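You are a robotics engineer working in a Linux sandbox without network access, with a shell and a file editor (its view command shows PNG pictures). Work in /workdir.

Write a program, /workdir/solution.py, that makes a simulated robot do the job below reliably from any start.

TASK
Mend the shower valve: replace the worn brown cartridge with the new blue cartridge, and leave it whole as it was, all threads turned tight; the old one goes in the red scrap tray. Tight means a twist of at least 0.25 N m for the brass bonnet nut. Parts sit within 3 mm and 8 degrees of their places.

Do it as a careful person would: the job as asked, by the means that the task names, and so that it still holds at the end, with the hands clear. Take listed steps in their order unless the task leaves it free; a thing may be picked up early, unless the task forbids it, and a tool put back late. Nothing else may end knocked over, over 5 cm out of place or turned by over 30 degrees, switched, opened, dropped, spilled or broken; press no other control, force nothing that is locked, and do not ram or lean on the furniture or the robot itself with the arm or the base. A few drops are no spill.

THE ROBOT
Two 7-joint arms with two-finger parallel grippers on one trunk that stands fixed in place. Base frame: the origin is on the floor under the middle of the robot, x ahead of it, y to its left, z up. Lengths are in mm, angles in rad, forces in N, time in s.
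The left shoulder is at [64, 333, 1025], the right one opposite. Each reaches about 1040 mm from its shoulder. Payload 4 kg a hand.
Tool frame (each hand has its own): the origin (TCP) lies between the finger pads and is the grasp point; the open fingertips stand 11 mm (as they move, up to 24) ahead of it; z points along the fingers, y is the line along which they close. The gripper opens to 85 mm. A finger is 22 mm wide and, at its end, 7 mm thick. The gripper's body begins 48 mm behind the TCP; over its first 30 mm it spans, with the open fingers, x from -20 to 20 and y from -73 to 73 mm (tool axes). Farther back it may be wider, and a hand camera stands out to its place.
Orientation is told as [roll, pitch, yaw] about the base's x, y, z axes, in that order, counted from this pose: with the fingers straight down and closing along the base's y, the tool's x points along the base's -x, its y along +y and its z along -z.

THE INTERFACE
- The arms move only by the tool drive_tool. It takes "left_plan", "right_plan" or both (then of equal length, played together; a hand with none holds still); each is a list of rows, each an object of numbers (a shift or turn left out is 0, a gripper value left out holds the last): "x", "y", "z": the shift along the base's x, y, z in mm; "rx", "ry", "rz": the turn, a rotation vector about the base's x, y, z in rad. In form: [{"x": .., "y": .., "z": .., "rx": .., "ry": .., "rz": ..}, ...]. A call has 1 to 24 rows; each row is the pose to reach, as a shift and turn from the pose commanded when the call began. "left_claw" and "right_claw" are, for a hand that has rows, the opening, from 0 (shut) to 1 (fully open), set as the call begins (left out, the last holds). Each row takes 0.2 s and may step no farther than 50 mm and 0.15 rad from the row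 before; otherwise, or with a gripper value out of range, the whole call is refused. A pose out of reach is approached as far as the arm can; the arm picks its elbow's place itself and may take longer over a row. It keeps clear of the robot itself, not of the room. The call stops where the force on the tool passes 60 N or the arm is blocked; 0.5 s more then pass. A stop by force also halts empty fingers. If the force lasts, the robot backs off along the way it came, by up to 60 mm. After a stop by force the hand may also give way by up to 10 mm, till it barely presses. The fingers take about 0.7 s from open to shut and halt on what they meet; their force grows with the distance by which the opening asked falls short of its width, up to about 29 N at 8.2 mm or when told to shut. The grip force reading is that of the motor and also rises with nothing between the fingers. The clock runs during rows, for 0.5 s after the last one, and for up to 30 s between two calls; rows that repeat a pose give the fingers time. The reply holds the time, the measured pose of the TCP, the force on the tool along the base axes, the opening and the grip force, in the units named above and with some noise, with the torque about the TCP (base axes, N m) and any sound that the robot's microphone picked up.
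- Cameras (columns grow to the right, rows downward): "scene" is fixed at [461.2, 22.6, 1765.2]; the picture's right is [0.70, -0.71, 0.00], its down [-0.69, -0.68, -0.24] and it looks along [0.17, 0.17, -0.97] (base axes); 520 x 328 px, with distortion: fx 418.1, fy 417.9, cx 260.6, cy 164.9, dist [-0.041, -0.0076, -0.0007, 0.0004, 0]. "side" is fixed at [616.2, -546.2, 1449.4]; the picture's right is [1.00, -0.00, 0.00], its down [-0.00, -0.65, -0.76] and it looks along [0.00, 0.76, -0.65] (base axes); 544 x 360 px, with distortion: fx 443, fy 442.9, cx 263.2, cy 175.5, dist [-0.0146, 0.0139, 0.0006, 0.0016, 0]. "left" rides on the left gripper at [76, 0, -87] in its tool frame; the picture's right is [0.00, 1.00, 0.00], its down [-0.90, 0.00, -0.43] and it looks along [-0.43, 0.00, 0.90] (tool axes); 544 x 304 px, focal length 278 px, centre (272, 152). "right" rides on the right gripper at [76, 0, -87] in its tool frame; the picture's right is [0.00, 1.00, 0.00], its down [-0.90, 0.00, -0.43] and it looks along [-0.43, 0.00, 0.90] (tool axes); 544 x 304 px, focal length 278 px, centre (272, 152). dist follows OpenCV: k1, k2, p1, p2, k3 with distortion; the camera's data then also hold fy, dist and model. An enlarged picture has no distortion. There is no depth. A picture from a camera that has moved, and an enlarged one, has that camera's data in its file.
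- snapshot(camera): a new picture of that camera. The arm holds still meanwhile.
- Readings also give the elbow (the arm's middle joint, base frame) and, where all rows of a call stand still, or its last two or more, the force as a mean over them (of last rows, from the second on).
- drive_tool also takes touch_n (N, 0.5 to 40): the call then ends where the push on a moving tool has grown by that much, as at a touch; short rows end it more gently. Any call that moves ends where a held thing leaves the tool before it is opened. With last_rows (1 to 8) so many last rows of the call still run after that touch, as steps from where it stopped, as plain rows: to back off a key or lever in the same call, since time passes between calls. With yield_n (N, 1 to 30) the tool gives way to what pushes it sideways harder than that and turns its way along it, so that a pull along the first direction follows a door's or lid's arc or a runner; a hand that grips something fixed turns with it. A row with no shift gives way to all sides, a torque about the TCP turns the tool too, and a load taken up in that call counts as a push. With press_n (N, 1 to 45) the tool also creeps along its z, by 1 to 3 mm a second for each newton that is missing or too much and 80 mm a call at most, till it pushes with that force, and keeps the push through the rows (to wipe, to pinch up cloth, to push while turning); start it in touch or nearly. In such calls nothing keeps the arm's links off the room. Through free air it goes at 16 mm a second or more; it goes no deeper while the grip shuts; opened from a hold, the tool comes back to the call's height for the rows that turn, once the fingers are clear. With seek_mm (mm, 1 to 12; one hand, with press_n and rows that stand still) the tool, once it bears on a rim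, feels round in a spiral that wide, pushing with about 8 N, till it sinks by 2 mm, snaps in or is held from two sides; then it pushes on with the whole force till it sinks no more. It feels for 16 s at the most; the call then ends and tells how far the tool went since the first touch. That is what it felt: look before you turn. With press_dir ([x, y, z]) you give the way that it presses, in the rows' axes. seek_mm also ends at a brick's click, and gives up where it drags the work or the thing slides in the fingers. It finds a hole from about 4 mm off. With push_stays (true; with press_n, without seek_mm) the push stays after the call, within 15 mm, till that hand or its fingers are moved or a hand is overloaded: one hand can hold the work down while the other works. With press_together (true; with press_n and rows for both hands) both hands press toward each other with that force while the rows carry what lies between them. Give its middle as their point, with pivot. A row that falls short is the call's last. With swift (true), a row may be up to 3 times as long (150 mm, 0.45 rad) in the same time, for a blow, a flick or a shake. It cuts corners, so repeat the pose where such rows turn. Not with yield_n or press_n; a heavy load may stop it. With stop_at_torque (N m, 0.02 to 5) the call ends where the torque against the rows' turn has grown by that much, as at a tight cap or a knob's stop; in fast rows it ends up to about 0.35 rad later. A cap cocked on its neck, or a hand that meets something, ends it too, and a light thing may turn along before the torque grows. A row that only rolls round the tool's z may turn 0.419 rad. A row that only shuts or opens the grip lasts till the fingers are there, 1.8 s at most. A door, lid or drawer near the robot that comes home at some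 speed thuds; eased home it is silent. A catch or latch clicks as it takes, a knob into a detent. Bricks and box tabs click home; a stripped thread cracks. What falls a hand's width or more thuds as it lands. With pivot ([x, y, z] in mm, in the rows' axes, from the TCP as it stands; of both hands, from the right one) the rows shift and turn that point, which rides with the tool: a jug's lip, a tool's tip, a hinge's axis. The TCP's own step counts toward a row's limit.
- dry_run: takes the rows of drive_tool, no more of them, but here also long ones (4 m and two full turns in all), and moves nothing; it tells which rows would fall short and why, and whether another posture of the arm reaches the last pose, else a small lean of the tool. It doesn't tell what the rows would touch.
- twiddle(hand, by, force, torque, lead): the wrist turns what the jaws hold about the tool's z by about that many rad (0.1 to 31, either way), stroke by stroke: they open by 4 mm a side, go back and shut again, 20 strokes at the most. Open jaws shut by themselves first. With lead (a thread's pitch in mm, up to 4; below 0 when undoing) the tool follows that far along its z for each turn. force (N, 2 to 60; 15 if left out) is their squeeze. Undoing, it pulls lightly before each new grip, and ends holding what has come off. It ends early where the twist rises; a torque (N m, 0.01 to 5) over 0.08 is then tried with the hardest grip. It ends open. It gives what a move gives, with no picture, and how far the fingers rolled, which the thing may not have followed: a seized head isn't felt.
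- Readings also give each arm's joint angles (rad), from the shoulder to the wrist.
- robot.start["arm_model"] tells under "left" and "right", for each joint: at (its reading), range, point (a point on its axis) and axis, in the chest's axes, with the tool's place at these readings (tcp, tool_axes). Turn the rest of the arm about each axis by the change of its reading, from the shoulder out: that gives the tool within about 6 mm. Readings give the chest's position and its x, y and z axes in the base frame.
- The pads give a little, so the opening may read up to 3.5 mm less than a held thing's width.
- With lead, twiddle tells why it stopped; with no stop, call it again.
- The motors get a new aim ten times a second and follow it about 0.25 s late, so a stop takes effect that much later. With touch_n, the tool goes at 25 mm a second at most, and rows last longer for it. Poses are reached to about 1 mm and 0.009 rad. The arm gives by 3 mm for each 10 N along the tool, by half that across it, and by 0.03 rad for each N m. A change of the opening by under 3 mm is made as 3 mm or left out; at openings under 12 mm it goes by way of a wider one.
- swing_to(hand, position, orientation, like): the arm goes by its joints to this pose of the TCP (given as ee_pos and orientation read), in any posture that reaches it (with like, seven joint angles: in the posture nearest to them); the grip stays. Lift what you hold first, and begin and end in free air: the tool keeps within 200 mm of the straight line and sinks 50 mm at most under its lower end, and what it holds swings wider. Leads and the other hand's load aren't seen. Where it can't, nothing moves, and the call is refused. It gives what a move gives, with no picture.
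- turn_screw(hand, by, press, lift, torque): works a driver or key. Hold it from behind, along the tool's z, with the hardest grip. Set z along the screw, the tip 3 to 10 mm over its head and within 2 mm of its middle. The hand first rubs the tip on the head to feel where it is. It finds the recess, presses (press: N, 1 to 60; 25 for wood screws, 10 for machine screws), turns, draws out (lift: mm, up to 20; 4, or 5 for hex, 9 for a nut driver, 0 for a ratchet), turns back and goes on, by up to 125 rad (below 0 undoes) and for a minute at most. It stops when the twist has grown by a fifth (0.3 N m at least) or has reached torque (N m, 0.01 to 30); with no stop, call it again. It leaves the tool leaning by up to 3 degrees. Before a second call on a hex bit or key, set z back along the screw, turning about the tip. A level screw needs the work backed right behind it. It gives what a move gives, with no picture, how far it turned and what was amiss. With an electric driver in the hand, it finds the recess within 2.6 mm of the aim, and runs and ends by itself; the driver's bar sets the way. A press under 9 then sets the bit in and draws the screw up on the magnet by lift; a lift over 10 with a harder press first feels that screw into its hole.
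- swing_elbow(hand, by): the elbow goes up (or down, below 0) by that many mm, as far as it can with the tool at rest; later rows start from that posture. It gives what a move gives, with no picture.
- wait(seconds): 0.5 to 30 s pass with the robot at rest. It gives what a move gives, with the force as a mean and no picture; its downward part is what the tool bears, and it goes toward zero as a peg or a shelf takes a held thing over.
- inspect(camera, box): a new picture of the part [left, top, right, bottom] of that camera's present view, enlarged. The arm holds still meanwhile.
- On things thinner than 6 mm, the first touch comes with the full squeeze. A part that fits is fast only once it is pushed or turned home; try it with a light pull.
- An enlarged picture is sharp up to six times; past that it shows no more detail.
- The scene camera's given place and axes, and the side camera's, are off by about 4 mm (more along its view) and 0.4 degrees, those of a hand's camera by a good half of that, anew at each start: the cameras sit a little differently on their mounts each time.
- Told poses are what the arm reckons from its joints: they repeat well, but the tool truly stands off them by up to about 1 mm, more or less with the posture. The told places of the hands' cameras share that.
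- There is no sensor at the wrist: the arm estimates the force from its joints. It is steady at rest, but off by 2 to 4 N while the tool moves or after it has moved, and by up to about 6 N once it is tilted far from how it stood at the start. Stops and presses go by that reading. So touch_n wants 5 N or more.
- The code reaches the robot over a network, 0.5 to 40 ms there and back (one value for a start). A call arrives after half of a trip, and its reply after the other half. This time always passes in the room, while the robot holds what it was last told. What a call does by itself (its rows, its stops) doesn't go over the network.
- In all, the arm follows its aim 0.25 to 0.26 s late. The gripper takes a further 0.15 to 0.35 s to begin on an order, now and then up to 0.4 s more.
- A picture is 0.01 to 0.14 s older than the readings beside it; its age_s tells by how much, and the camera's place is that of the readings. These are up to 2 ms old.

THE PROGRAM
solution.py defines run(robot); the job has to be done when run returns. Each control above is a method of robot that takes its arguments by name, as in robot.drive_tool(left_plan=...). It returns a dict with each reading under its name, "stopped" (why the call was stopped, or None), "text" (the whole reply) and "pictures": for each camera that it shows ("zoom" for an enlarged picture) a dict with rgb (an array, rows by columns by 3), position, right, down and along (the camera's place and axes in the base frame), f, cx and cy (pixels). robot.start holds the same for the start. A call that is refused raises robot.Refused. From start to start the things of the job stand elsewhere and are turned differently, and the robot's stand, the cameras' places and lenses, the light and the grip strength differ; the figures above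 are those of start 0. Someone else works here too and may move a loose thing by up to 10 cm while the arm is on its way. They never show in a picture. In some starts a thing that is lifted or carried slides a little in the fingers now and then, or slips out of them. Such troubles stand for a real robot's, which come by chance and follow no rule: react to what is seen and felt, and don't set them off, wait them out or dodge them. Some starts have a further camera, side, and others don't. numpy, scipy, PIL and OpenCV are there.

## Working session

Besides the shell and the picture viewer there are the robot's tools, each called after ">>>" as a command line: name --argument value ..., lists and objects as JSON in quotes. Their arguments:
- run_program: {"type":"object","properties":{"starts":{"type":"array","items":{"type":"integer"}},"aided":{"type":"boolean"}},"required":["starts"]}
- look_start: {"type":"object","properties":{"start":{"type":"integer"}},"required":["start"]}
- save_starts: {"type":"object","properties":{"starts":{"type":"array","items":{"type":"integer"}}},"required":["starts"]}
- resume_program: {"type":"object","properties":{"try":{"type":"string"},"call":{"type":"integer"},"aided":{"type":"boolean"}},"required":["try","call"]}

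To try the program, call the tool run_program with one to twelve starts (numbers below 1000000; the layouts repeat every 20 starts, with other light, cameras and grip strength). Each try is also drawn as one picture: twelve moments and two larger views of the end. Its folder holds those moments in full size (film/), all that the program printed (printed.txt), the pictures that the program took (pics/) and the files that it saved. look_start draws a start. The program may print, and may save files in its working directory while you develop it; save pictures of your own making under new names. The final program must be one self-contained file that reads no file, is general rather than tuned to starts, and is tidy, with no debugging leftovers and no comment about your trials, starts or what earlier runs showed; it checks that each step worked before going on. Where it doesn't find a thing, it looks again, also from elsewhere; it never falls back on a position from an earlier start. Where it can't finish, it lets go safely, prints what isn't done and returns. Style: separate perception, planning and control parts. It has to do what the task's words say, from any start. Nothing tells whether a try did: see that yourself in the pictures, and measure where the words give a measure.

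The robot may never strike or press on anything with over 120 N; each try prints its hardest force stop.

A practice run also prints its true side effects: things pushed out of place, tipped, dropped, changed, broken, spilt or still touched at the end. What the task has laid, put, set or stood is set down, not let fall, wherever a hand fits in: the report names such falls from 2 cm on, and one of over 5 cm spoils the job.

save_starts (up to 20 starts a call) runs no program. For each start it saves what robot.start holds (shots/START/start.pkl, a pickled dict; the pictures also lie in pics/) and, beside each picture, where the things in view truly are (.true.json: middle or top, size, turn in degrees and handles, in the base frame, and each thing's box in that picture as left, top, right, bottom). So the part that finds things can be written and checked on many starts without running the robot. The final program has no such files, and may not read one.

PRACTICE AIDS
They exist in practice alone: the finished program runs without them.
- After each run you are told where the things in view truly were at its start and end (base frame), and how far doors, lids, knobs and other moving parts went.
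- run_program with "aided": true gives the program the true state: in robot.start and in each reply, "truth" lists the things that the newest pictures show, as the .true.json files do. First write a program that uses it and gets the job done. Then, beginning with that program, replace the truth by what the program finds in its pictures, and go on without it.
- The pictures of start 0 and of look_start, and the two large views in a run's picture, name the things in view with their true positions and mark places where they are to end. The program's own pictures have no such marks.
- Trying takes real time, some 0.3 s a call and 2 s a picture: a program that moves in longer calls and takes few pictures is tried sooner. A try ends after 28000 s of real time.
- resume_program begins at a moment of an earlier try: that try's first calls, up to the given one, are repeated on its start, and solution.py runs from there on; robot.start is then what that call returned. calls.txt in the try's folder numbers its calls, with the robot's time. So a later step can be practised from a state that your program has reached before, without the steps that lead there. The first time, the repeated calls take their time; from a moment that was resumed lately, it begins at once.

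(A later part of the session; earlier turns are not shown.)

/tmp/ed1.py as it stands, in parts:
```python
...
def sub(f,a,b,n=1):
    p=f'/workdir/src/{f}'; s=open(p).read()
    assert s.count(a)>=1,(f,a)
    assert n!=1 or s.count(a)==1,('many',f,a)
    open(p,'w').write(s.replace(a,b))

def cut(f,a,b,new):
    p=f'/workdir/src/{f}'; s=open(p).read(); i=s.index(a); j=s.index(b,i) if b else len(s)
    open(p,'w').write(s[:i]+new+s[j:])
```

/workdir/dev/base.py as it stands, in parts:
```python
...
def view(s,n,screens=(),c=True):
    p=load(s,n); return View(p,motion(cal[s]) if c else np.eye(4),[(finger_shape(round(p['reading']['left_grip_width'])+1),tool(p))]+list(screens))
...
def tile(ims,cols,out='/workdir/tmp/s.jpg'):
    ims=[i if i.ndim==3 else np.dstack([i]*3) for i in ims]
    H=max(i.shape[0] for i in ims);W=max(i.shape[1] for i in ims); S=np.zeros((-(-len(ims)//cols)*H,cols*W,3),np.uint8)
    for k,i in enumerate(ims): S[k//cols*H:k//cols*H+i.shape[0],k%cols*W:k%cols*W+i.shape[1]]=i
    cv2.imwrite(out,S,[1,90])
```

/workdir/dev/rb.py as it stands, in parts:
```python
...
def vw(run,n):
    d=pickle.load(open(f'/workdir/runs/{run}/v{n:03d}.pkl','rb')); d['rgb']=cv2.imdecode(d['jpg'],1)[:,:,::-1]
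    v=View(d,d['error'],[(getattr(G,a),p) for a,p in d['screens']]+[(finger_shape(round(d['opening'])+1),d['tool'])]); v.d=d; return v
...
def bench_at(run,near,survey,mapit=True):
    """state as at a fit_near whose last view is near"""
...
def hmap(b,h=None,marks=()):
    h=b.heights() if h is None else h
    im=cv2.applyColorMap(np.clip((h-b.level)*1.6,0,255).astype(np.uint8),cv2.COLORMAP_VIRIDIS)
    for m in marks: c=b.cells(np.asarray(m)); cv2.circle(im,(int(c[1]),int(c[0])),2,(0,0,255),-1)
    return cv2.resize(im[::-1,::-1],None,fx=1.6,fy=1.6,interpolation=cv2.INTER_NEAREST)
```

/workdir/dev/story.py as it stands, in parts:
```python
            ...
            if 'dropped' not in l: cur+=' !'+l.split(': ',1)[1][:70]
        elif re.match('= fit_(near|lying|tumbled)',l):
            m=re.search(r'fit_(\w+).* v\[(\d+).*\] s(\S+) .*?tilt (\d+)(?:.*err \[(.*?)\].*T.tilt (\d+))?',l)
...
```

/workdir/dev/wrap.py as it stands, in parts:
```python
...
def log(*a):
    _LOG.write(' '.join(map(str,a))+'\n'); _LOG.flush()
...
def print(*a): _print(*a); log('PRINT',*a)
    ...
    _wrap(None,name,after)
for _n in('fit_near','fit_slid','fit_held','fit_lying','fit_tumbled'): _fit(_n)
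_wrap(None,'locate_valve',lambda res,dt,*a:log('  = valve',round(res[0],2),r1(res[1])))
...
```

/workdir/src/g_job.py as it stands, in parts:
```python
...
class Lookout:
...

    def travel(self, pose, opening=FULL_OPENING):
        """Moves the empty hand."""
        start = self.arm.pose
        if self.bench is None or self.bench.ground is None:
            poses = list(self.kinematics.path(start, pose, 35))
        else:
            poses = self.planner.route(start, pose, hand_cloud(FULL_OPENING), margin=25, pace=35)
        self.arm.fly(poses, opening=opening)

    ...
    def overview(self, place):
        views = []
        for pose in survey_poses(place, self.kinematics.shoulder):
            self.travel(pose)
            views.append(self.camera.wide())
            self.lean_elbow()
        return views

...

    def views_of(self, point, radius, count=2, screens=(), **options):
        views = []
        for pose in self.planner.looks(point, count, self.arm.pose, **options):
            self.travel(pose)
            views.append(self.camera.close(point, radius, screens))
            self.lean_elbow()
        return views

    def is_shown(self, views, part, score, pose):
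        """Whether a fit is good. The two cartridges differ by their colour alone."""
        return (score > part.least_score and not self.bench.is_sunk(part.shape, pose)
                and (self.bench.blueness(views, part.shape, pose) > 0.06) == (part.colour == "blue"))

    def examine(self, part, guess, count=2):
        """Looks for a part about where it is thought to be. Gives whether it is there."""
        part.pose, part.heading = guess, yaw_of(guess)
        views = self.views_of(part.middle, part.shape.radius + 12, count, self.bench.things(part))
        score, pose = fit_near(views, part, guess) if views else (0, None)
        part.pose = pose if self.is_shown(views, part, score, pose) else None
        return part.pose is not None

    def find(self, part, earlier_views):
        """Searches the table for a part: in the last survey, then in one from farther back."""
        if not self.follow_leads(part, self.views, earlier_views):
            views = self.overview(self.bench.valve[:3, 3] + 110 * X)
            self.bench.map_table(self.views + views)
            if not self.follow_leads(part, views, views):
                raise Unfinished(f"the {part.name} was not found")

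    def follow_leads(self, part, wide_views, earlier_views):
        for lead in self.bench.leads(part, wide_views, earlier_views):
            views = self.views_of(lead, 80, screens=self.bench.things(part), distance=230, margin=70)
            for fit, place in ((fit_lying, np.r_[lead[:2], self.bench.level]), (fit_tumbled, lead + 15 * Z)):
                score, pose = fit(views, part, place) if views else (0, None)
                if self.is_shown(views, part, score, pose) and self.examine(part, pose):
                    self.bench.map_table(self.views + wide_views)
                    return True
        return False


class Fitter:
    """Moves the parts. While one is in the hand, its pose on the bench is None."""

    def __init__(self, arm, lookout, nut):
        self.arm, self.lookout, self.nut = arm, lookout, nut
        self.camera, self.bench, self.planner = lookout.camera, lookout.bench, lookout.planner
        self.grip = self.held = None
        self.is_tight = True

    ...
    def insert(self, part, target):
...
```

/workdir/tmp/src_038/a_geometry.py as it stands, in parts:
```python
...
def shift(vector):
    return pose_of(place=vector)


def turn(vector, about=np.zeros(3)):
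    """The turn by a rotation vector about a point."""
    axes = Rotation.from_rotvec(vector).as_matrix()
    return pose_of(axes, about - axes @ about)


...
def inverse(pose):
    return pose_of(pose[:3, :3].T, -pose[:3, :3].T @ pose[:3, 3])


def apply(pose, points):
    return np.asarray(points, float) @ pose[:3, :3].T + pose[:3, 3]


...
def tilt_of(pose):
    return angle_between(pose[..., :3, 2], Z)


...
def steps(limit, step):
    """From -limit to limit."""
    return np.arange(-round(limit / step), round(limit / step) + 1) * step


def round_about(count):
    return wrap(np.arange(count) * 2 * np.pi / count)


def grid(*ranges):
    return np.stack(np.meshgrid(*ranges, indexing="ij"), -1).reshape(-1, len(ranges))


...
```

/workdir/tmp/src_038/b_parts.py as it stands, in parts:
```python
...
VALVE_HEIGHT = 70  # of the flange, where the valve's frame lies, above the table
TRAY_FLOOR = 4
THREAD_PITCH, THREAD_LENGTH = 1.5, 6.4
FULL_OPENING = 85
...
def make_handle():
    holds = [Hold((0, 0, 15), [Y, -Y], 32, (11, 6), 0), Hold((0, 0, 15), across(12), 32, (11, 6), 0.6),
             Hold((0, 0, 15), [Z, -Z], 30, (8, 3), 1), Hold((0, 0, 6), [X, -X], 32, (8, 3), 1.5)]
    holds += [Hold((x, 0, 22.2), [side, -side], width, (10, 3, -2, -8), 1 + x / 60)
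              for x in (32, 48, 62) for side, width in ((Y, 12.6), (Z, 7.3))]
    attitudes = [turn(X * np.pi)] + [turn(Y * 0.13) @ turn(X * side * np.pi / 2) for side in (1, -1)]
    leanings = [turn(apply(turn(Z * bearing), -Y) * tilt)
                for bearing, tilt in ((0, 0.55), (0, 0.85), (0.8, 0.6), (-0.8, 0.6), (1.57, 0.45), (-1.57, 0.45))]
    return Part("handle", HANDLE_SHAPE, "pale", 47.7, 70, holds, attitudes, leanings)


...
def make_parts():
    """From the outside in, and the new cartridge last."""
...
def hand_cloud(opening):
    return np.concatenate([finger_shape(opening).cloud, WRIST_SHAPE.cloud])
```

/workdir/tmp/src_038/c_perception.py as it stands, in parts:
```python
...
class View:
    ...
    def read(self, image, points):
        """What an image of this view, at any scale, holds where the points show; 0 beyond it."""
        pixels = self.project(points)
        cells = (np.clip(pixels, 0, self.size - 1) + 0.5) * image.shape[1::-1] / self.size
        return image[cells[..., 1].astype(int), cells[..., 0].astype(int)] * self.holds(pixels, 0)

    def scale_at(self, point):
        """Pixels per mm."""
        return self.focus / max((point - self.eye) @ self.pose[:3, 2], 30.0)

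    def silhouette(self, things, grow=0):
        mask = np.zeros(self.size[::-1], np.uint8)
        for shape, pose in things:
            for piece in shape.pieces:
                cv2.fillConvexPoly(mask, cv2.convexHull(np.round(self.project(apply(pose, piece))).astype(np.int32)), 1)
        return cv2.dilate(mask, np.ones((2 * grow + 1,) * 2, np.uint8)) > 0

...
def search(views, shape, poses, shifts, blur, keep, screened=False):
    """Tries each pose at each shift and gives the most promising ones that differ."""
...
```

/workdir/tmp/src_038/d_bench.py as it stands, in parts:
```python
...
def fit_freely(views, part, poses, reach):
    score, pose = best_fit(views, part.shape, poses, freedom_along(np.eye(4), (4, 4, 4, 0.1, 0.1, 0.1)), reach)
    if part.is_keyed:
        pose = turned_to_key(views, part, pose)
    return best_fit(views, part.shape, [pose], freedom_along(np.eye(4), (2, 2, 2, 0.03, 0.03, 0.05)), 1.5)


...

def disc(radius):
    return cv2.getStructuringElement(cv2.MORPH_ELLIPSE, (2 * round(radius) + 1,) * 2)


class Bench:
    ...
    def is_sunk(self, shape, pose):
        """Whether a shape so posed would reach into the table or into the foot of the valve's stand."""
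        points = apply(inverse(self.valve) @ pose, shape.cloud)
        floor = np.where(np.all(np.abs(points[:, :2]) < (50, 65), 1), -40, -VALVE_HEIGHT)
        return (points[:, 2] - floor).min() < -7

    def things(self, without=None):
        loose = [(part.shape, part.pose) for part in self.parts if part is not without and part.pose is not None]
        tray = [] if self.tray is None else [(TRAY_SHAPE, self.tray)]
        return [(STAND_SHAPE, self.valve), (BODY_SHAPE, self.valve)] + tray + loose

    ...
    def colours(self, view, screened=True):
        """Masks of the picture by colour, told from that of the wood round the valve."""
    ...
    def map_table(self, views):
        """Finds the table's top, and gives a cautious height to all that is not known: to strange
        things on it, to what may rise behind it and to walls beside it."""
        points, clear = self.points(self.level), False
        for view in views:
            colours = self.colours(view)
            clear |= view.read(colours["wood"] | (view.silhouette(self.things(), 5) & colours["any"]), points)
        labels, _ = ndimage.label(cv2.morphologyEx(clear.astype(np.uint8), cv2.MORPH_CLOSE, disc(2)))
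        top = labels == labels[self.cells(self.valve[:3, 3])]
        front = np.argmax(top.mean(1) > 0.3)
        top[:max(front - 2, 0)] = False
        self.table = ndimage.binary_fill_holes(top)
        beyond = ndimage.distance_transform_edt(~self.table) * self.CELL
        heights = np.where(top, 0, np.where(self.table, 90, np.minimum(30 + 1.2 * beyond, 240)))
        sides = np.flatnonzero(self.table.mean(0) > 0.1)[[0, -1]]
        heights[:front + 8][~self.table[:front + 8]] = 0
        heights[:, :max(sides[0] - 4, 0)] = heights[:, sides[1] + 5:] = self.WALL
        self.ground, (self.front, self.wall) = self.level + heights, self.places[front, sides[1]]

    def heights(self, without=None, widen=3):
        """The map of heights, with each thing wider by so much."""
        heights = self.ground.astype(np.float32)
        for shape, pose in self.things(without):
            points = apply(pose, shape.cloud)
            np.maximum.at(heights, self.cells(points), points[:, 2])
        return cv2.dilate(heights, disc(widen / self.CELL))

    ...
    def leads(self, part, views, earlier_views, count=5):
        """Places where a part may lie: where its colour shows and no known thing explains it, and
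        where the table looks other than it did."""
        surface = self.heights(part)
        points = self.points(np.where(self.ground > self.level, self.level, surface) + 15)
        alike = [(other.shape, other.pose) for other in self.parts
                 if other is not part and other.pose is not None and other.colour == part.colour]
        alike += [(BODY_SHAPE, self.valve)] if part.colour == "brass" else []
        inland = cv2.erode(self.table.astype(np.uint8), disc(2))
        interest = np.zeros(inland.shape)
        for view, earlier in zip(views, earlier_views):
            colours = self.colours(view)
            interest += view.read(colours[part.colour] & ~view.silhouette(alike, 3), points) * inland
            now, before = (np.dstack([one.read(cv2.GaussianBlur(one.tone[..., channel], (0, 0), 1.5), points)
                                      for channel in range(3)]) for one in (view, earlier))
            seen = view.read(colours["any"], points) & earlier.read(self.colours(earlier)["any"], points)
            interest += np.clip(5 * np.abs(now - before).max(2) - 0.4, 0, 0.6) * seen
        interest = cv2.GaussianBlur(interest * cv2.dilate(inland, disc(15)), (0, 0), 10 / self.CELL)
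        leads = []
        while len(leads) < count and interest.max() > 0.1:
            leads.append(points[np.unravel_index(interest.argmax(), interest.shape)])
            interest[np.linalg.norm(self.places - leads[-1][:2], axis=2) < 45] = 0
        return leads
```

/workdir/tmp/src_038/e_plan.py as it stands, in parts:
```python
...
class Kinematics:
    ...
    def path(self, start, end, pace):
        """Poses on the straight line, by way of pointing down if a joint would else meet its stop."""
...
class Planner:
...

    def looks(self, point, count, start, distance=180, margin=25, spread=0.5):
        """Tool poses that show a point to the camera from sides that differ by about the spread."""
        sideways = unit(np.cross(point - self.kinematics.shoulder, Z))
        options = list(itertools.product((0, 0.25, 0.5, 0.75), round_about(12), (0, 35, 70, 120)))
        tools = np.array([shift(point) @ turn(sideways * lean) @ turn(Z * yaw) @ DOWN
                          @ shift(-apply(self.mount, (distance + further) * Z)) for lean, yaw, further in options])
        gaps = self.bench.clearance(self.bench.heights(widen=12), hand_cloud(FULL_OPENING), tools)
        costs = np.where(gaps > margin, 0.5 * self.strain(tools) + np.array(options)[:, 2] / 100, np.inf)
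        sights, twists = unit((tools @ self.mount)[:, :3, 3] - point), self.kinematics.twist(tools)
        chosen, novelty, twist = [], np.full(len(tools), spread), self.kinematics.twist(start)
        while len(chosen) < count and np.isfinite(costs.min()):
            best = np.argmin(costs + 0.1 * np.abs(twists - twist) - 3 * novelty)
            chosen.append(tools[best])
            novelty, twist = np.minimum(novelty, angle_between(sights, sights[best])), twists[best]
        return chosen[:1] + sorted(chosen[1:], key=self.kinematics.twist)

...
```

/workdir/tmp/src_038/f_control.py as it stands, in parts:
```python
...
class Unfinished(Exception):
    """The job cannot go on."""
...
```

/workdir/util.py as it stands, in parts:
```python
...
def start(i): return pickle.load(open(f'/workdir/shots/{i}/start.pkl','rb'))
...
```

```bash
cd /workdir/dev && cat > t_wall.py <<'EOF'
from rb import *
import re,os
for d in sorted(glob.glob('/workdir/runs/027_*')+glob.glob('/workdir/runs/042_*')):
    run=os.path.basename(d); L=open(d+'/log.txt').read()
    sv=[list(map(int,m.split(','))) for m in re.findall(r'tray \w+ .* \[(\d+, \d+)\]',L)]
    near=[int(m) for m in re.findall(r'fit_near .* v\[.*?(\d+)\] s',L)]
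    out=[]
    for s in sv[2:5]:
        n=[k for k in near if k<s[0]]
        if not n: continue
        b,part,P,vs=bench_at(run,n[-1],s)
        m=b.table.mean(0); out.append('/'.join(f'{b.places[0,np.flatnonzero(m>t)[-1],1]:.0f}' for t in (.1,.3)))
    print(run,*out)
b,part,P,vs=bench_at('042_start17',22,[23,24])
tile([vs[1].d['rgb'][:,:,::-1],hmap(b,marks=[(648,489,0),(679,458,0)])],2)
EOF
python3 t_wall.py; grep -n "c9[3-5] " ../runs/042_start17/log.txt | cut -c1-200
```

```text
027_start40 519/516 519/519 519/519
027_start41 471/471 471/471 471/471
027_start42 520/520 520/520 523/520
027_start43 470/470 470/470 470/470
027_start44 524/521 524/521 524/521
027_start45 521/521 521/521 524/521
027_start46 575/572 572/572 572/572
027_start47 570/570 570/570 570/570
027_start48 469/469 469/469 469/469
027_start49 469/469 469/469 469/469
027_start50 471/471 471/471 471/471
027_start51 470/470 470/470 470/470
042_start1 469/469 469/469 469/469
042_start13 470/470 470/470 470/467
042_start15 474/474 474/474 474/471
042_start17 470/470 470/470 494/470
042_start2 520/520 520/520
042_start6 577/574 577/574 577/574
042_start8 470/470 470/470
042_start9 470/470 473/470 470/470
88:      c93 t297 [-0.0 0.2 -0.8]x2 claw=1 -> [635.5 413.2 931.1] [-0.25 -0.06 1.57] F [-0 -0 -1] T 0.1 w 85.2 0.2 q [0.4 0.7 0.9 1.5 -0.7 1.0 2.2] 
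92:> drag c94 t297 handle
93:      c95 t302 [41.0 56.2 -110.6]x8 claw=0 -> [679.5 458.3 825.7] [-0.01 -0.35 1.57] F [-4 -19 6] T 0.36 w 0.0 23.5 q [0.4 1.1 1.0 1.2 -0.6 1.1 2.0] 
95:> free_hand c95 t302 handle
```

```bash
cd /workdir && python3 - <<'EOF'
exec(open('/tmp/ed1.py').read())
sub('d_bench.py','''        front = np.argmax(top.mean(1) > 0.3)
        top[:max(front - 2, 0)] = False
''','''        front, (right, left) = np.argmax(top.mean(1) > 0.3), np.flatnonzero(top.mean(0) > 0.25)[[0, -1]]
        top[:max(front - 2, 0)] = top[:, left + 2:] = False
''')
sub('d_bench.py','''        sides = np.flatnonzero(self.table.mean(0) > 0.1)[[0, -1]]
''','')
sub('d_bench.py','''        heights[:, :max(sides[0] - 4, 0)] = heights[:, sides[1] + 5:] = self.WALL
        self.ground, (self.front, self.wall) = self.level + heights, self.places[front, sides[1]]
''','''        heights[:, :max(right - 4, 0)] = heights[:, left + 5:] = self.WALL
        self.ground, (self.front, self.wall) = self.level + heights, self.places[front, left]
''')
sub('d_bench.py','''        """Whether a shape so posed would reach into the table or into the foot of the valve's stand."""
        points = apply(inverse(self.valve) @ pose, shape.cloud)
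        floor = np.where(np.all(np.abs(points[:, :2]) < (50, 65), 1), -40, -VALVE_HEIGHT)
        return (points[:, 2] - floor).min() < -7
''','''        """Whether a shape so posed would reach into the table, the foot of the valve's stand or the wall."""
        points = apply(inverse(self.valve) @ pose, shape.cloud)
        floor = np.where(np.all(np.abs(points[:, :2]) < (50, 65), 1), -40, -VALVE_HEIGHT)
        return (points[:, 2] - floor).min() < -7 or apply(pose, shape.cloud)[:, 1].max() > self.wall + 10
''')
sub('d_bench.py','''def disc(radius):''','''def fit_hanging(views, part, tip):
    """The score and the pose of a part that hangs askew on the tip of the stem, its heavy side down."""
    poses = [shift(tip) @ turn(Z * yaw) @ turn(Y * tilt) for yaw in round_about(36) for tilt in np.arange(1, 15) / 10]
    shifts = grid(steps(15, 1.5), steps(15, 1.5), np.arange(-36, 9, 1.5))
    return fit_freely(views, part, search(views, part.shape, poses, shifts, 1.5, 6), 3)


def disc(radius):''')
sub('b_parts.py','''TRAY_FLOOR = 4
''','''STEM_TIP = 70  # above the flange
TRAY_FLOOR = 4
''')
sub('b_parts.py','47.7, 70, holds','47.7, STEM_TIP, holds')
cut('g_job.py','    def find(self, part, earlier_views):','class Fitter:','''    def find(self, part, earlier_views):
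        """Searches the table for a part: in the last survey, in a new one, then from farther back."""
        for offset in (None, 0, 110):
            views = self.views if offset is None else self.overview(self.bench.valve[:3, 3] + offset * X)
            self.bench.map_table(self.views + views)
            for lead in self.bench.leads(part, views, views if offset else earlier_views):
                if self.follow_lead(part, lead):
                    self.bench.map_table(self.views + views)
                    return
        raise Unfinished(f"the {part.name} was not found")

    def follow_lead(self, part, lead):
        """Looks closely at a place, keeping well above what may stand there. Gives whether the part is there."""
        views = self.views_of(lead, 80, screens=self.bench.things(part), distance=230, margin=70)
        fits = [(fit_lying, np.r_[lead[:2], self.bench.level]), (fit_tumbled, lead + 15 * Z)]
        if np.hypot(*(lead - self.bench.valve[:3, 3])[:2]) < 60:
            fits.insert(0, (fit_hanging, apply(self.bench.valve, STEM_TIP * Z)))
        for fit, place in fits if views else []:
            score, pose = fit(views, part, place)
            if self.is_shown(views, part, score, pose) and self.examine(part, pose):
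                return True
        return False


''')
sub('g_job.py','def travel(self, pose, opening=FULL_OPENING):','def travel(self, pose, opening=FULL_OPENING, margin=25):')
sub('g_job.py','hand_cloud(FULL_OPENING), margin=25, pace=35)','hand_cloud(FULL_OPENING), margin, pace=35)')
sub('g_job.py','''    def views_of(self, point, radius, count=2, screens=(), **options):
        views = []
        for pose in self.planner.looks(point, count, self.arm.pose, **options):
            self.travel(pose)
''','''    def views_of(self, point, radius, count=2, screens=(), margin=25, **options):
        views = []
        for pose in self.planner.looks(point, count, self.arm.pose, margin, **options):
            self.travel(pose, margin=margin)
''')
sub('e_plan.py','def looks(self, point, count, start, distance=180, margin=25, spread=0.5):','def looks(self, point, count, start, margin, distance=180, spread=0.5):')
# colour that belongs to something far larger than a part counts for little
sub('d_bench.py','''            interest += view.read(colours[part.colour] & ~view.silhouette(alike, 3), points) * inland
''','''            patches, _ = ndimage.label(colours[part.colour] & ~view.silhouette(alike, 3))
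            areas = np.bincount(patches.ravel()) / view.scale_at(self.valve[:3, 3]) ** 2
            weights = np.r_[0, np.where(areas[1:] < 2 * np.pi * part.shape.radius ** 2, 1, 0.2)]
            interest += view.read(weights[patches], points) * inland
''')
sub('d_bench.py','''        """Places where a part may lie: where its colour shows and no known thing explains it, and
        where the table looks other than it did."""''','''        """Places where a part may lie: where a patch of its colour and size shows that no known
        thing explains, and where the table looks other than it did."""''')
EOF
sed -i "s/'fit_lying','fit_tumbled'/'fit_lying','fit_tumbled','fit_hanging'/" dev/wrap.py; sed -i "s/fit_(near|lying|tumbled)/fit_(near|lying|tumbled|hanging)/" dev/story.py
python3 build.py wrap drop2; cd dev; cat > t_h.py <<'EOF'
from rb import *
import re,os
run='042_start8'
vs=[vw(run,25),vw(run,26)]; part=make_parts()[0]
t0=time.time(); s,P=fit_hanging(vs,part,np.array([645,110,880.])); print(s,P[:3,3],np.degrees(tilt_of(P)),time.time()-t0)
b,part,PP,v2=bench_at(run,22,[23,24]); part.pose=None; far=[vw(run,35),vw(run,36)]; b.map_table(v2+far); print([np.round(l) for l in b.leads(part,far,far)])
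# rank of the true place among the leads, over all earlier searches
bad=0;n=0
for d in sorted(glob.glob('/workdir/runs/03[3-9]_*')+glob.glob('/workdir/runs/042_*')):
    run=os.path.basename(d)
    if not os.path.exists(d+'/log.txt'): continue
    L=open(d+'/log.txt').read()
    for m in re.finditer(r'tray \w+ [^\n]* \[(\d+), (\d+)\]\n> find c\d+ t\d+ ([^\n]*)\n  = leads([^\n]*)',L):
        s=[int(m[1]),int(m[2])]; pre=L[:m.start()]
        near=re.findall(r'fit_near .* v\[.*?(\d+)\] s',pre); e=re.findall(r'tray \w+ .* \[(\d+), (\d+)\]',pre)
        if not near: continue
        try: b,p0,_,vs=bench_at(run,int(near[-1]),s,False)
        except Exception: continue
        part=[q for q in b.parts if q.name==m[3]][0]; part.pose=None
        key=dict(handle='lever',trim='round',sleeve='chrome',bonnet='brass',old='worn',new='new blue')[m[3].split()[0]]
        T=[x for x in vs[1].d['truth'] if x['name'].startswith(key)]
        if not T or T[0]['centre'][2]<700: continue
        b.map_table(vs); c=np.array(T[0]['centre'])
        new=b.leads(part,vs,[vw(run,int(k)) for k in e[-1]]); old=[np.array(x.split(),float) for x in re.findall(r'\[(.*?)\]',m[4])]
        rk=lambda ls: next((i for i,l in enumerate(ls) if np.abs(l-c)[:2].max()<55),9)
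        n+=1
        if rk(new)>0 or rk(old)>0: print(run,m[3],c,'old',rk(old),'new',rk(new),'right wall',b.places[0,np.argmax((b.ground<b.level+600).any(0)),1].round())
print(n)
EOF
python3 t_h.py
```

```text
1867 lines; long: []
0.5555810998932181 [643.69 110.28 875.18] 60.65072238556724 8.512359619140625
[array([ 753., -400.,  756.]), array([555., 326., 756.]), array([ 798., -400.,  756.]), array([651.,  17., 764.]), array([564., 275., 756.])]
033_start25 old cartridge [770. -98. 751.] old 1 new 2 right wall -350.0
033_start25 old cartridge [770. -98. 751.] old 9 new 9 right wall -350.0
033_start25 old cartridge [770. -98. 751.] old 9 new 9 right wall -350.0
033_start30 old cartridge [559. -42. 783.] old 2 new 0 right wall -401.0
033_start33 handle [395. 313. 755.] old 9 new 9 right wall -399.0
034_start33 handle [424. 246. 755.] old 2 new 1 right wall -400.0
034_start35 bonnet nut [650. 129. 928.] old 9 new 4 right wall -400.0
035_start25 sleeve [789. -95. 763.] old 9 new 9 right wall -350.0
035_start27 trim plate [598. 499. 750.] old 2 new 2 right wall -299.0
037_start28 new cartridge [804. 179. 751.] old 1 new 1 right wall -401.0
037_start28 bonnet nut [645. 110. 832.] old 2 new 2 right wall -401.0
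037_start37 old cartridge [443.  18. 751.] old 9 new 1 right wall -401.0
186
```

>>> run_program --starts '[8,17,3,4,10,14]' --aided true

```text
start 8: the program ran to its end; ended at 1024 s after 510 calls; force stops 0; side effects: none; picture: runs/043_start8/film.png
truly, at the start (base frame, mm): new blue cartridge middle [748.0, 127.0, 783.0], turned 91.0 degrees; chrome sleeve middle [645.0, 110.0, 833.0], turned -90.0 degrees; round trim plate middle [645.0, 110.0, 824.0], turned -90.0 degrees; lever handle middle [615.0, 110.0, 872.0], turned -90.0 degrees; shower scrap top [604.0, -102.0, 744.0], turned -113.0 degrees
truly, at the end (base frame, mm): new blue cartridge middle [643.0, 110.0, 837.0], turned -90.0 degrees; chrome sleeve middle [646.0, 110.0, 833.0], turned -90.0 degrees; round trim plate middle [645.0, 110.0, 824.0], turned -89.0 degrees; lever handle middle [616.0, 110.0, 872.0], turned -90.0 degrees; worn brown cartridge middle [607.0, -102.0, 787.0], turned -30.0 degrees; shower scrap top [604.0, -102.0, 744.0], turned -113.0 degrees; red scrap tray middle [604.0, -102.0, 754.0], turned -113.0 degrees; valve leaflet middle [912.0, 201.0, 873.0], turned -87.0 degrees
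With the sleeve: dropped.
With the bonnet nut: dropped.
With the old cartridge: dropped.
With the bonnet nut: dropped.
With the sleeve: dropped.
With the trim plate: dropped.
With the handle: dropped.
The valve is mended.

start 17: the program ran to its end; ended at 663 s after 154 calls; force stops 0; side effects: none; picture: runs/043_start17/film.png
truly, at the start (base frame, mm): new blue cartridge middle [647.0, 251.0, 783.0], turned -44.0 degrees; chrome sleeve middle [595.0, 110.0, 833.0], turned -90.0 degrees; round trim plate middle [595.0, 110.0, 824.0], turned -90.0 degrees; lever handle middle [565.0, 110.0, 872.0], turned -90.0 degrees; shower scrap top [530.0, -97.0, 744.0], turned -74.0 degrees
truly, at the end (base frame, mm): new blue cartridge middle [647.0, 251.0, 783.0], turned -44.0 degrees; chrome sleeve middle [596.0, 110.0, 833.0], turned -90.0 degrees; round trim plate middle [596.0, 110.0, 824.0], turned -90.0 degrees; lever handle middle [192.0, -60.0, 61.0], turned 171.0 degrees; worn brown cartridge middle [593.0, 110.0, 837.0], turned -90.0 degrees; shower scrap top [530.0, -97.0, 744.0], turned -74.0 degrees; valve leaflet middle [873.0, 143.0, 873.0], turned -103.0 degrees; red scrap tray middle [530.0, -97.0, 754.0], turned -74.0 degrees; yellow plug middle [461.0, -483.0, 746.0], turned -180.0 degrees; yellow patch cord middle [485.0, -361.0, 743.0]
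With the handle: the part slipped out of the fingers.
Stopped: the handle was not found. Not done: take off the handle; take off the trim plate; take off the sleeve; take off the bonnet nut; put the old cartridge in the tray; fit the new cartridge; fit the bonnet nut; fit the sleeve; fit the trim plate; fit the handle.

start 3: the program ran to its end; ended at 662 s after 154 calls; force stops 0; side effects: shower handle on the floor; picture: runs/043_start3/film.png
truly, at the start (base frame, mm): new blue cartridge middle [640.0, 257.0, 783.0], turned 35.0 degrees; chrome sleeve middle [545.0, 110.0, 833.0], turned -90.0 degrees; round trim plate middle [545.0, 110.0, 824.0], turned -90.0 degrees; lever handle middle [515.0, 110.0, 872.0], turned -90.0 degrees; shower scrap top [586.0, -139.0, 744.0], turned -100.0 degrees; red scrap tray middle [586.0, -139.0, 754.0], turned -100.0 degrees; yellow patch cord middle [435.0, -361.0, 743.0]
truly, at the end (base frame, mm): new blue cartridge middle [640.0, 257.0, 783.0], turned 35.0 degrees; chrome sleeve middle [546.0, 110.0, 833.0], turned -89.0 degrees; round trim plate middle [548.0, 110.0, 824.0], turned -89.0 degrees; lever handle middle [770.0, 355.0, 15.0], turned -70.0 degrees; worn brown cartridge middle [543.0, 110.0, 837.0], turned -90.0 degrees; shower scrap top [586.0, -139.0, 744.0], turned -100.0 degrees; valve leaflet middle [812.0, 97.0, 873.0], turned -83.0 degrees; red scrap tray middle [586.0, -139.0, 754.0], turned -100.0 degrees; yellow plug middle [411.0, -483.0, 746.0], turned -180.0 degrees; yellow patch cord middle [435.0, -361.0, 743.0]; yellow plug middle [459.0, -483.0, 746.0], turned 180.0 degrees
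With the handle: dropped.
Stopped: the handle was not found. Not done: take off the handle; take off the trim plate; take off the sleeve; take off the bonnet nut; put the old cartridge in the tray; fit the new cartridge; fit the bonnet nut; fit the sleeve; fit the trim plate; fit the handle.

start 4: the program ran to its end; ended at 1093 s after 537 calls; force stops 0; side effects: none; picture: runs/043_start4/film.png
truly, at the start (base frame, mm): new blue cartridge middle [618.0, 253.0, 783.0], turned 171.0 degrees; chrome sleeve middle [495.0, 160.0, 833.0], turned -90.0 degrees; round trim plate middle [495.0, 160.0, 824.0], turned -90.0 degrees; lever handle middle [465.0, 160.0, 872.0], turned -90.0 degrees; shower scrap top [576.0, -43.0, 744.0], turned -80.0 degrees
truly, at the end (base frame, mm): new blue cartridge middle [494.0, 160.0, 837.0], turned -92.0 degrees; chrome sleeve middle [495.0, 160.0, 833.0], turned -91.0 degrees; round trim plate middle [496.0, 160.0, 824.0], turned -89.0 degrees; lever handle middle [466.0, 160.0, 872.0], turned -90.0 degrees; worn brown cartridge middle [576.0, -41.0, 787.0], turned 151.0 degrees; shower scrap top [576.0, -43.0, 744.0], turned -80.0 degrees; red scrap tray middle [576.0, -43.0, 754.0], turned -80.0 degrees; valve leaflet middle [783.0, 46.0, 873.0], turned -84.0 degrees; yellow plug middle [361.0, -433.0, 746.0], turned -180.0 degrees; yellow plug middle [409.0, -433.0, 746.0], turned 180.0 degrees; yellow patch cord middle [385.0, -311.0, 743.0]; red plug middle [456.0, -433.0, 746.0], turned -180.0 degrees
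With the trim plate: dropped.
With the bonnet nut: dropped.
With the bonnet nut: it lies too awkwardly in the hand.
With the old cartridge: dropped.
With the bonnet nut: dropped.
With the bonnet nut: dropped.
With the sleeve: dropped.
With the trim plate: dropped.
The valve is mended.

start 10: the program ran to its end; ended at 682 s after 163 calls; force stops 0; side effects: shower handle on the floor; picture: runs/043_start10/film.png
truly, at the start (base frame, mm): new blue cartridge middle [438.0, 102.0, 783.0], turned -58.0 degrees; chrome sleeve middle [545.0, 110.0, 833.0], turned -90.0 degrees; round trim plate middle [545.0, 110.0, 824.0], turned -90.0 degrees; lever handle middle [515.0, 110.0, 872.0], turned -90.0 degrees; shower scrap top [576.0, -128.0, 744.0], turned -102.0 degrees; red scrap tray middle [576.0, -128.0, 754.0], turned -102.0 degrees
truly, at the end (base frame, mm): new blue cartridge middle [378.0, 59.0, 751.0], turned -100.0 degrees; chrome sleeve middle [546.0, 110.0, 833.0], turned -90.0 degrees; round trim plate middle [548.0, 110.0, 824.0], turned -90.0 degrees; lever handle middle [150.0, 306.0, 12.0], turned -23.0 degrees; worn brown cartridge middle [543.0, 110.0, 837.0], turned -90.0 degrees; shower scrap top [576.0, -128.0, 744.0], turned -102.0 degrees; red patch cord middle [530.0, -361.0, 743.0]; red plug middle [554.0, -483.0, 746.0], turned 180.0 degrees; red scrap tray middle [576.0, -128.0, 754.0], turned -102.0 degrees; yellow patch cord middle [435.0, -361.0, 743.0]; red plug middle [506.0, -483.0, 746.0], turned -180.0 degrees; yellow plug middle [459.0, -483.0, 746.0], turned 180.0 degrees; yellow plug middle [411.0, -483.0, 746.0], turned -180.0 degrees; patch chart middle [879.0, -530.0, 873.0], turned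 -90.0 degrees; valve leaflet middle [861.0, 7.0, 873.0], turned -80.0 degrees
With the handle: dropped.
Stopped: the handle was not found. Not done: take off the handle; take off the trim plate; take off the sleeve; take off the bonnet nut; put the old cartridge in the tray; fit the new cartridge; fit the bonnet nut; fit the sleeve; fit the trim plate; fit the handle.

start 14: the program ran to its end; ended at 1583 s after 595 calls; force stops 0; side effects: shower handle on the floor; picture: runs/043_start14/film.png
truly, at the start (base frame, mm): new blue cartridge middle [729.0, 409.0, 783.0], turned 10.0 degrees; chrome sleeve middle [645.0, 160.0, 833.0], turned -90.0 degrees; round trim plate middle [645.0, 160.0, 824.0], turned -90.0 degrees; lever handle middle [615.0, 160.0, 872.0], turned -90.0 degrees; shower scrap top [636.0, -30.0, 744.0], turned -108.0 degrees; red scrap tray middle [636.0, -30.0, 754.0], turned -108.0 degrees; yellow patch cord middle [535.0, -311.0, 743.0]; red patch cord middle [630.0, -311.0, 743.0]
truly, at the end (base frame, mm): new blue cartridge middle [643.0, 160.0, 837.0], turned -91.0 degrees; chrome sleeve middle [646.0, 161.0, 833.0], turned -89.0 degrees; round trim plate middle [647.0, 161.0, 824.0], turned -88.0 degrees; lever handle middle [470.0, -52.0, 15.0], turned 81.0 degrees; worn brown cartridge middle [637.0, -28.0, 787.0], turned -120.0 degrees; shower scrap top [636.0, -30.0, 744.0], turned -108.0 degrees; valve leaflet middle [889.0, 92.0, 873.0], turned -94.0 degrees; red scrap tray middle [636.0, -30.0, 754.0], turned -108.0 degrees; red patch cord middle [630.0, -311.0, 743.0]; yellow patch cord middle [535.0, -311.0, 743.0]
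With the handle: dropped.
With the trim plate: dropped.
With the sleeve: dropped.
With the new cartridge: dropped.
With the new cartridge: dropped.
With the bonnet nut: dropped.
With the handle: dropped.
Stopped: the handle was not found. Not done: fit the handle.
```

```bash
cd /workdir; for s in 17 3 10 14; do echo "## $s"; N=$(grep -n "PRINT With the handle" runs/043_start$s/log.txt | tail -1 | cut -d: -f1); sed -n "$((N-8)),$((N+6))p" runs/043_start$s/log.txt | cut -c1-330 | sed 's/ q \[[^]]*\]//'; done
```

```text
## 17
      c48 t94 [-0.9 0.3 -37.7]x7 touch_n=10 -> [593.9 109.7 884.9] [-0.01 0.00 -3.13] F [-0 -2 0] T -0.1 w 54.2 0.1 
      c49 t96 [0.0 0.0 0.0]x1 claw=0 -> [593.9 109.6 885.1] [-0.01 0.00 -3.13] F [-0 -3 0] T -0.11 w 31.9 29.6 
> lift c49 t96 handle
      c50 t98 [0.0 0.0 25.3]x7  -> [594.1 109.4 909.3] [-0.01 0.00 -3.13] F [-0 -2 -3] T -0.03 w 31.9 29.8 
  = DROP at [593 110 909]
      c51 t99 [0.0 0.0 0.0]x1 claw=0.47 -> [594.3 109.4 909.7] [-0.01 0.00 -3.13] F [-0 -2 -2] T -0.04 w 40.0 0.0 
      c52 t100 [0.0 0.0 4.0]x2  -> [594.1 109.8 913.6] [-0.01 0.00 -3.13] F [1 -2 -1] T -0.06 w 40.0 0.1 
      c53 t101 [0.0 0.0 0.0]x1 claw=0 -> [594.2 109.7 913.7] [-0.01 0.00 -3.13] F [-0 -2 -1] T 0.03 w 0.0 22.2 stopped in row 1 (left hand): the held thing left the tool; the commanded pose is now the measured one
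PRINT With the handle: the part slipped out of the fingers.
> free_hand c53 t101 handle
      c54 t102 [0.0 0.0 0.0]x1 claw=0.14 -> [594.1 109.7 913.7] [-0.01 0.00 -3.13] F [-0 -2 -1] T 0.04 w 12.1 0.0  heard: thud
      c55 t105 [-0.1 -0.3 45.0]x10 touch_n=20 -> [594.1 109.7 959.2] [-0.01 0.00 -3.13] F [0 -1 -2] T 0.06 w 12.1 0.0 
      c56 t106 [-26.2 -0.5 -10.3]x2 claw=1 -> [567.2 108.6 948.2] [-0.00 0.00 3.14] F [1 -2 -2] T -0.01 w 85.2 0.0 
      c58 t110 [-1.2 2.1 0.6]x14 claw=1 -> [566.9 110.5 948.8] [-0.00 -0.00 -1.57] F [0 1 -1] T -0.04 w 85.2 0.1 
      c60 t112 swing_to  -> [567.2 110.4 948.9] [-0.00 -0.00 -1.57] F [-0 -2 -1] T 0.0 w 85.2 0.0 
## 3
      c52 t99 [-1.5 -0.9 -38.3]x7 touch_n=10 -> [543.1 110.4 884.3] [-0.00 -0.00 3.13] F [1 -1 0] T 0.21 w 54.5 0.0 
      c53 t101 [0.0 0.0 0.0]x1 claw=0 -> [543.2 110.3 884.5] [-0.00 -0.00 3.13] F [1 -1 0] T 0.22 w 32.0 42.7 
> lift c53 t101 handle
      c54 t103 [0.0 0.0 35.5]x9  -> [543.5 110.5 919.5] [-0.00 -0.00 3.13] F [0 -0 -2] T -0.27 w 32.0 42.5 
  = DROP at [544 111 919]
      c55 t104 [0.0 0.0 0.0]x1 claw=0.47 -> [543.6 110.5 919.6] [-0.00 -0.00 3.13] F [0 0 -0] T -0.26 w 40.0 0.1 
      c56 t105 [0.0 0.0 4.0]x2  -> [543.5 110.3 923.8] [-0.00 -0.00 3.13] F [1 -0 -1] T -0.13 w 40.0 0.1  heard: thud
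      c57 t106 [0.0 0.0 0.0]x1 claw=0 -> [543.6 110.3 923.9] [-0.00 -0.00 3.13] F [2 -0 -1] T -0.14 w 0.0 33.8 
PRINT With the handle: dropped.
> free_hand c57 t106 handle
      c58 t108 [0.0 0.0 0.0]x1 claw=0.14 -> [543.6 110.3 923.9] [-0.00 -0.00 3.13] F [2 -0 -1] T -0.12 w 12.0 0.1 
      c59 t110 [0.1 -0.1 45.0]x10 touch_n=20 -> [543.6 109.7 967.7] [-0.00 0.00 3.13] F [1 0 0] T -0.18 w 12.0 0.1 
      c60 t112 [-26.0 0.7 -19.4]x2 claw=1 -> [517.6 110.9 948.9] [0.00 0.00 -3.14] F [1 -2 -1] T -0.09 w 85.1 0.0 
      c62 t115 [-1.9 1.2 -0.6]x14 claw=1 -> [515.3 111.6 948.8] [0.00 0.00 -1.57] F [3 -0 -0] T -0.08 w 85.1 0.0 
      c64 t117 swing_to  -> [515.6 111.4 948.7] [-0.00 -0.00 -1.57] F [0 -0 0] T 0.03 w 85.1 0.1 
## 10
      c50 t99 [-0.6 0.3 -37.0]x7 touch_n=10 -> [545.0 109.7 884.5] [0.00 0.00 3.14] F [-2 1 0] T 0.06 w 54.3 0.0 
      c51 t100 [0.0 0.0 0.0]x1 claw=0 -> [545.0 109.9 884.6] [0.00 0.00 3.14] F [-2 1 0] T 0.06 w 31.9 31.3 
> lift c51 t100 handle
      c52 t102 [0.0 0.0 27.5]x7  -> [545.6 109.8 912.0] [0.00 0.00 3.14] F [1 1 -2] T -0.07 w 31.9 30.6 
  = DROP at [547 110 911]
      c53 t104 [0.0 0.0 0.0]x1 claw=0.47 -> [545.6 109.8 912.1] [0.00 0.00 3.14] F [1 1 0] T -0.06 w 40.1 0.1 
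      c54 t105 [0.0 0.0 4.0]x2  -> [545.3 109.7 916.2] [0.00 0.00 3.14] F [-1 0 -1] T 0.0 w 40.1 0.0 
      c55 t106 [0.0 0.0 0.0]x1 claw=0 -> [545.3 109.7 916.1] [0.00 0.00 3.14] F [1 1 2] T 0.02 w 0.0 23.3 
PRINT With the handle: dropped.
> free_hand c55 t106 handle
      c56 t108 [0.0 0.0 0.0]x1 claw=0.14 -> [545.3 109.7 916.2] [0.00 0.00 3.14] F [1 1 2] T 0.02 w 12.0 0.0  heard: thud, thud
      c57 t110 [0.0 0.0 45.0]x10 touch_n=20 -> [545.1 110.0 961.6] [0.00 0.00 3.14] F [1 2 -0] T -0.06 w 12.0 0.0 
      c58 t112 [-27.1 -0.0 -13.2]x2 claw=1 -> [518.4 110.5 947.4] [0.00 0.00 3.14] F [1 0 1] T -0.06 w 85.1 0.1 
      c60 t115 [-2.0 1.5 0.9]x14 claw=1 -> [516.1 111.4 948.9] [0.00 -0.00 -1.57] F [-2 0 -0] T 0.01 w 85.1 0.0 
      c62 t117 swing_to  -> [516.3 111.2 949.3] [0.00 0.00 -1.57] F [0 0 1] T 0.01 w 85.1 0.0 
## 14
> carry c492 t1019 handle
      c493 t1025 [-93.6 -185.9 139.4]x19  -> [643.4 160.3 918.4] [-0.00 0.00 -3.14] F [1 -0 -3] T -0.02 w 31.9 29.1 
  = fit_held handle v[125] s0.79 [645.0 159.6 891.8] yaw -179.3 tilt 1.6 | err [0.7 -1.8 0.1] yaw 2 T.tilt 2 | held [1.3 -0.1 26.1] d [0.5 -0.0 -0.0] [0.0 1.7 -0.4] Td [-0.6 -1.7 0.9] 1.7s
> insert c494 t1025 handle
  = DROP at [644 160 918]
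      c495 t1028 [0.0 0.0 0.0]x1 claw=0.47 -> [643.6 160.4 919.0] [-0.00 0.00 3.14] F [1 -2 -2] T 0.05 w 40.0 0.0 
      c496 t1029 [0.0 0.0 -2.0]x2  -> [643.7 160.3 916.5] [-0.00 0.00 3.14] F [1 -1 -1] T 0.12 w 40.0 0.0  heard: thud, thud
      c497 t1030 [0.0 0.0 0.0]x1 claw=0 -> [643.7 160.3 916.5] [-0.00 0.00 3.14] F [1 -1 -1] T 0.11 w 0.0 22.0 
PRINT With the handle: dropped.
> free_hand c497 t1030 handle
      c498 t1031 [0.0 0.0 0.0]x1 claw=0.14 -> [643.7 160.3 916.5] [-0.00 0.00 3.14] F [1 -1 -1] T 0.12 w 12.0 0.0 
      c499 t1034 [-0.0 -0.1 45.0]x10 touch_n=20 -> [643.8 160.6 961.6] [-0.00 0.00 3.14] F [3 0 -2] T -0.06 w 12.0 0.0 
      c500 t1035 [-26.9 -0.8 -14.8]x2 claw=1 -> [617.1 159.7 946.9] [0.00 -0.00 -3.14] F [2 -0 -1] T -0.01 w 84.8 0.1 
      c502 t1038 [-2.0 2.0 -0.1]x14 claw=1 -> [614.8 160.9 946.8] [0.00 0.00 -1.57] F [2 -1 -2] T 0.0 w 84.8 0.1 
      c504 t1040 swing_to  -> [614.7 161.1 947.3] [0.00 0.00 -1.57] F [3 -0 -2] T -0.07 w 84.8 0.0 
```

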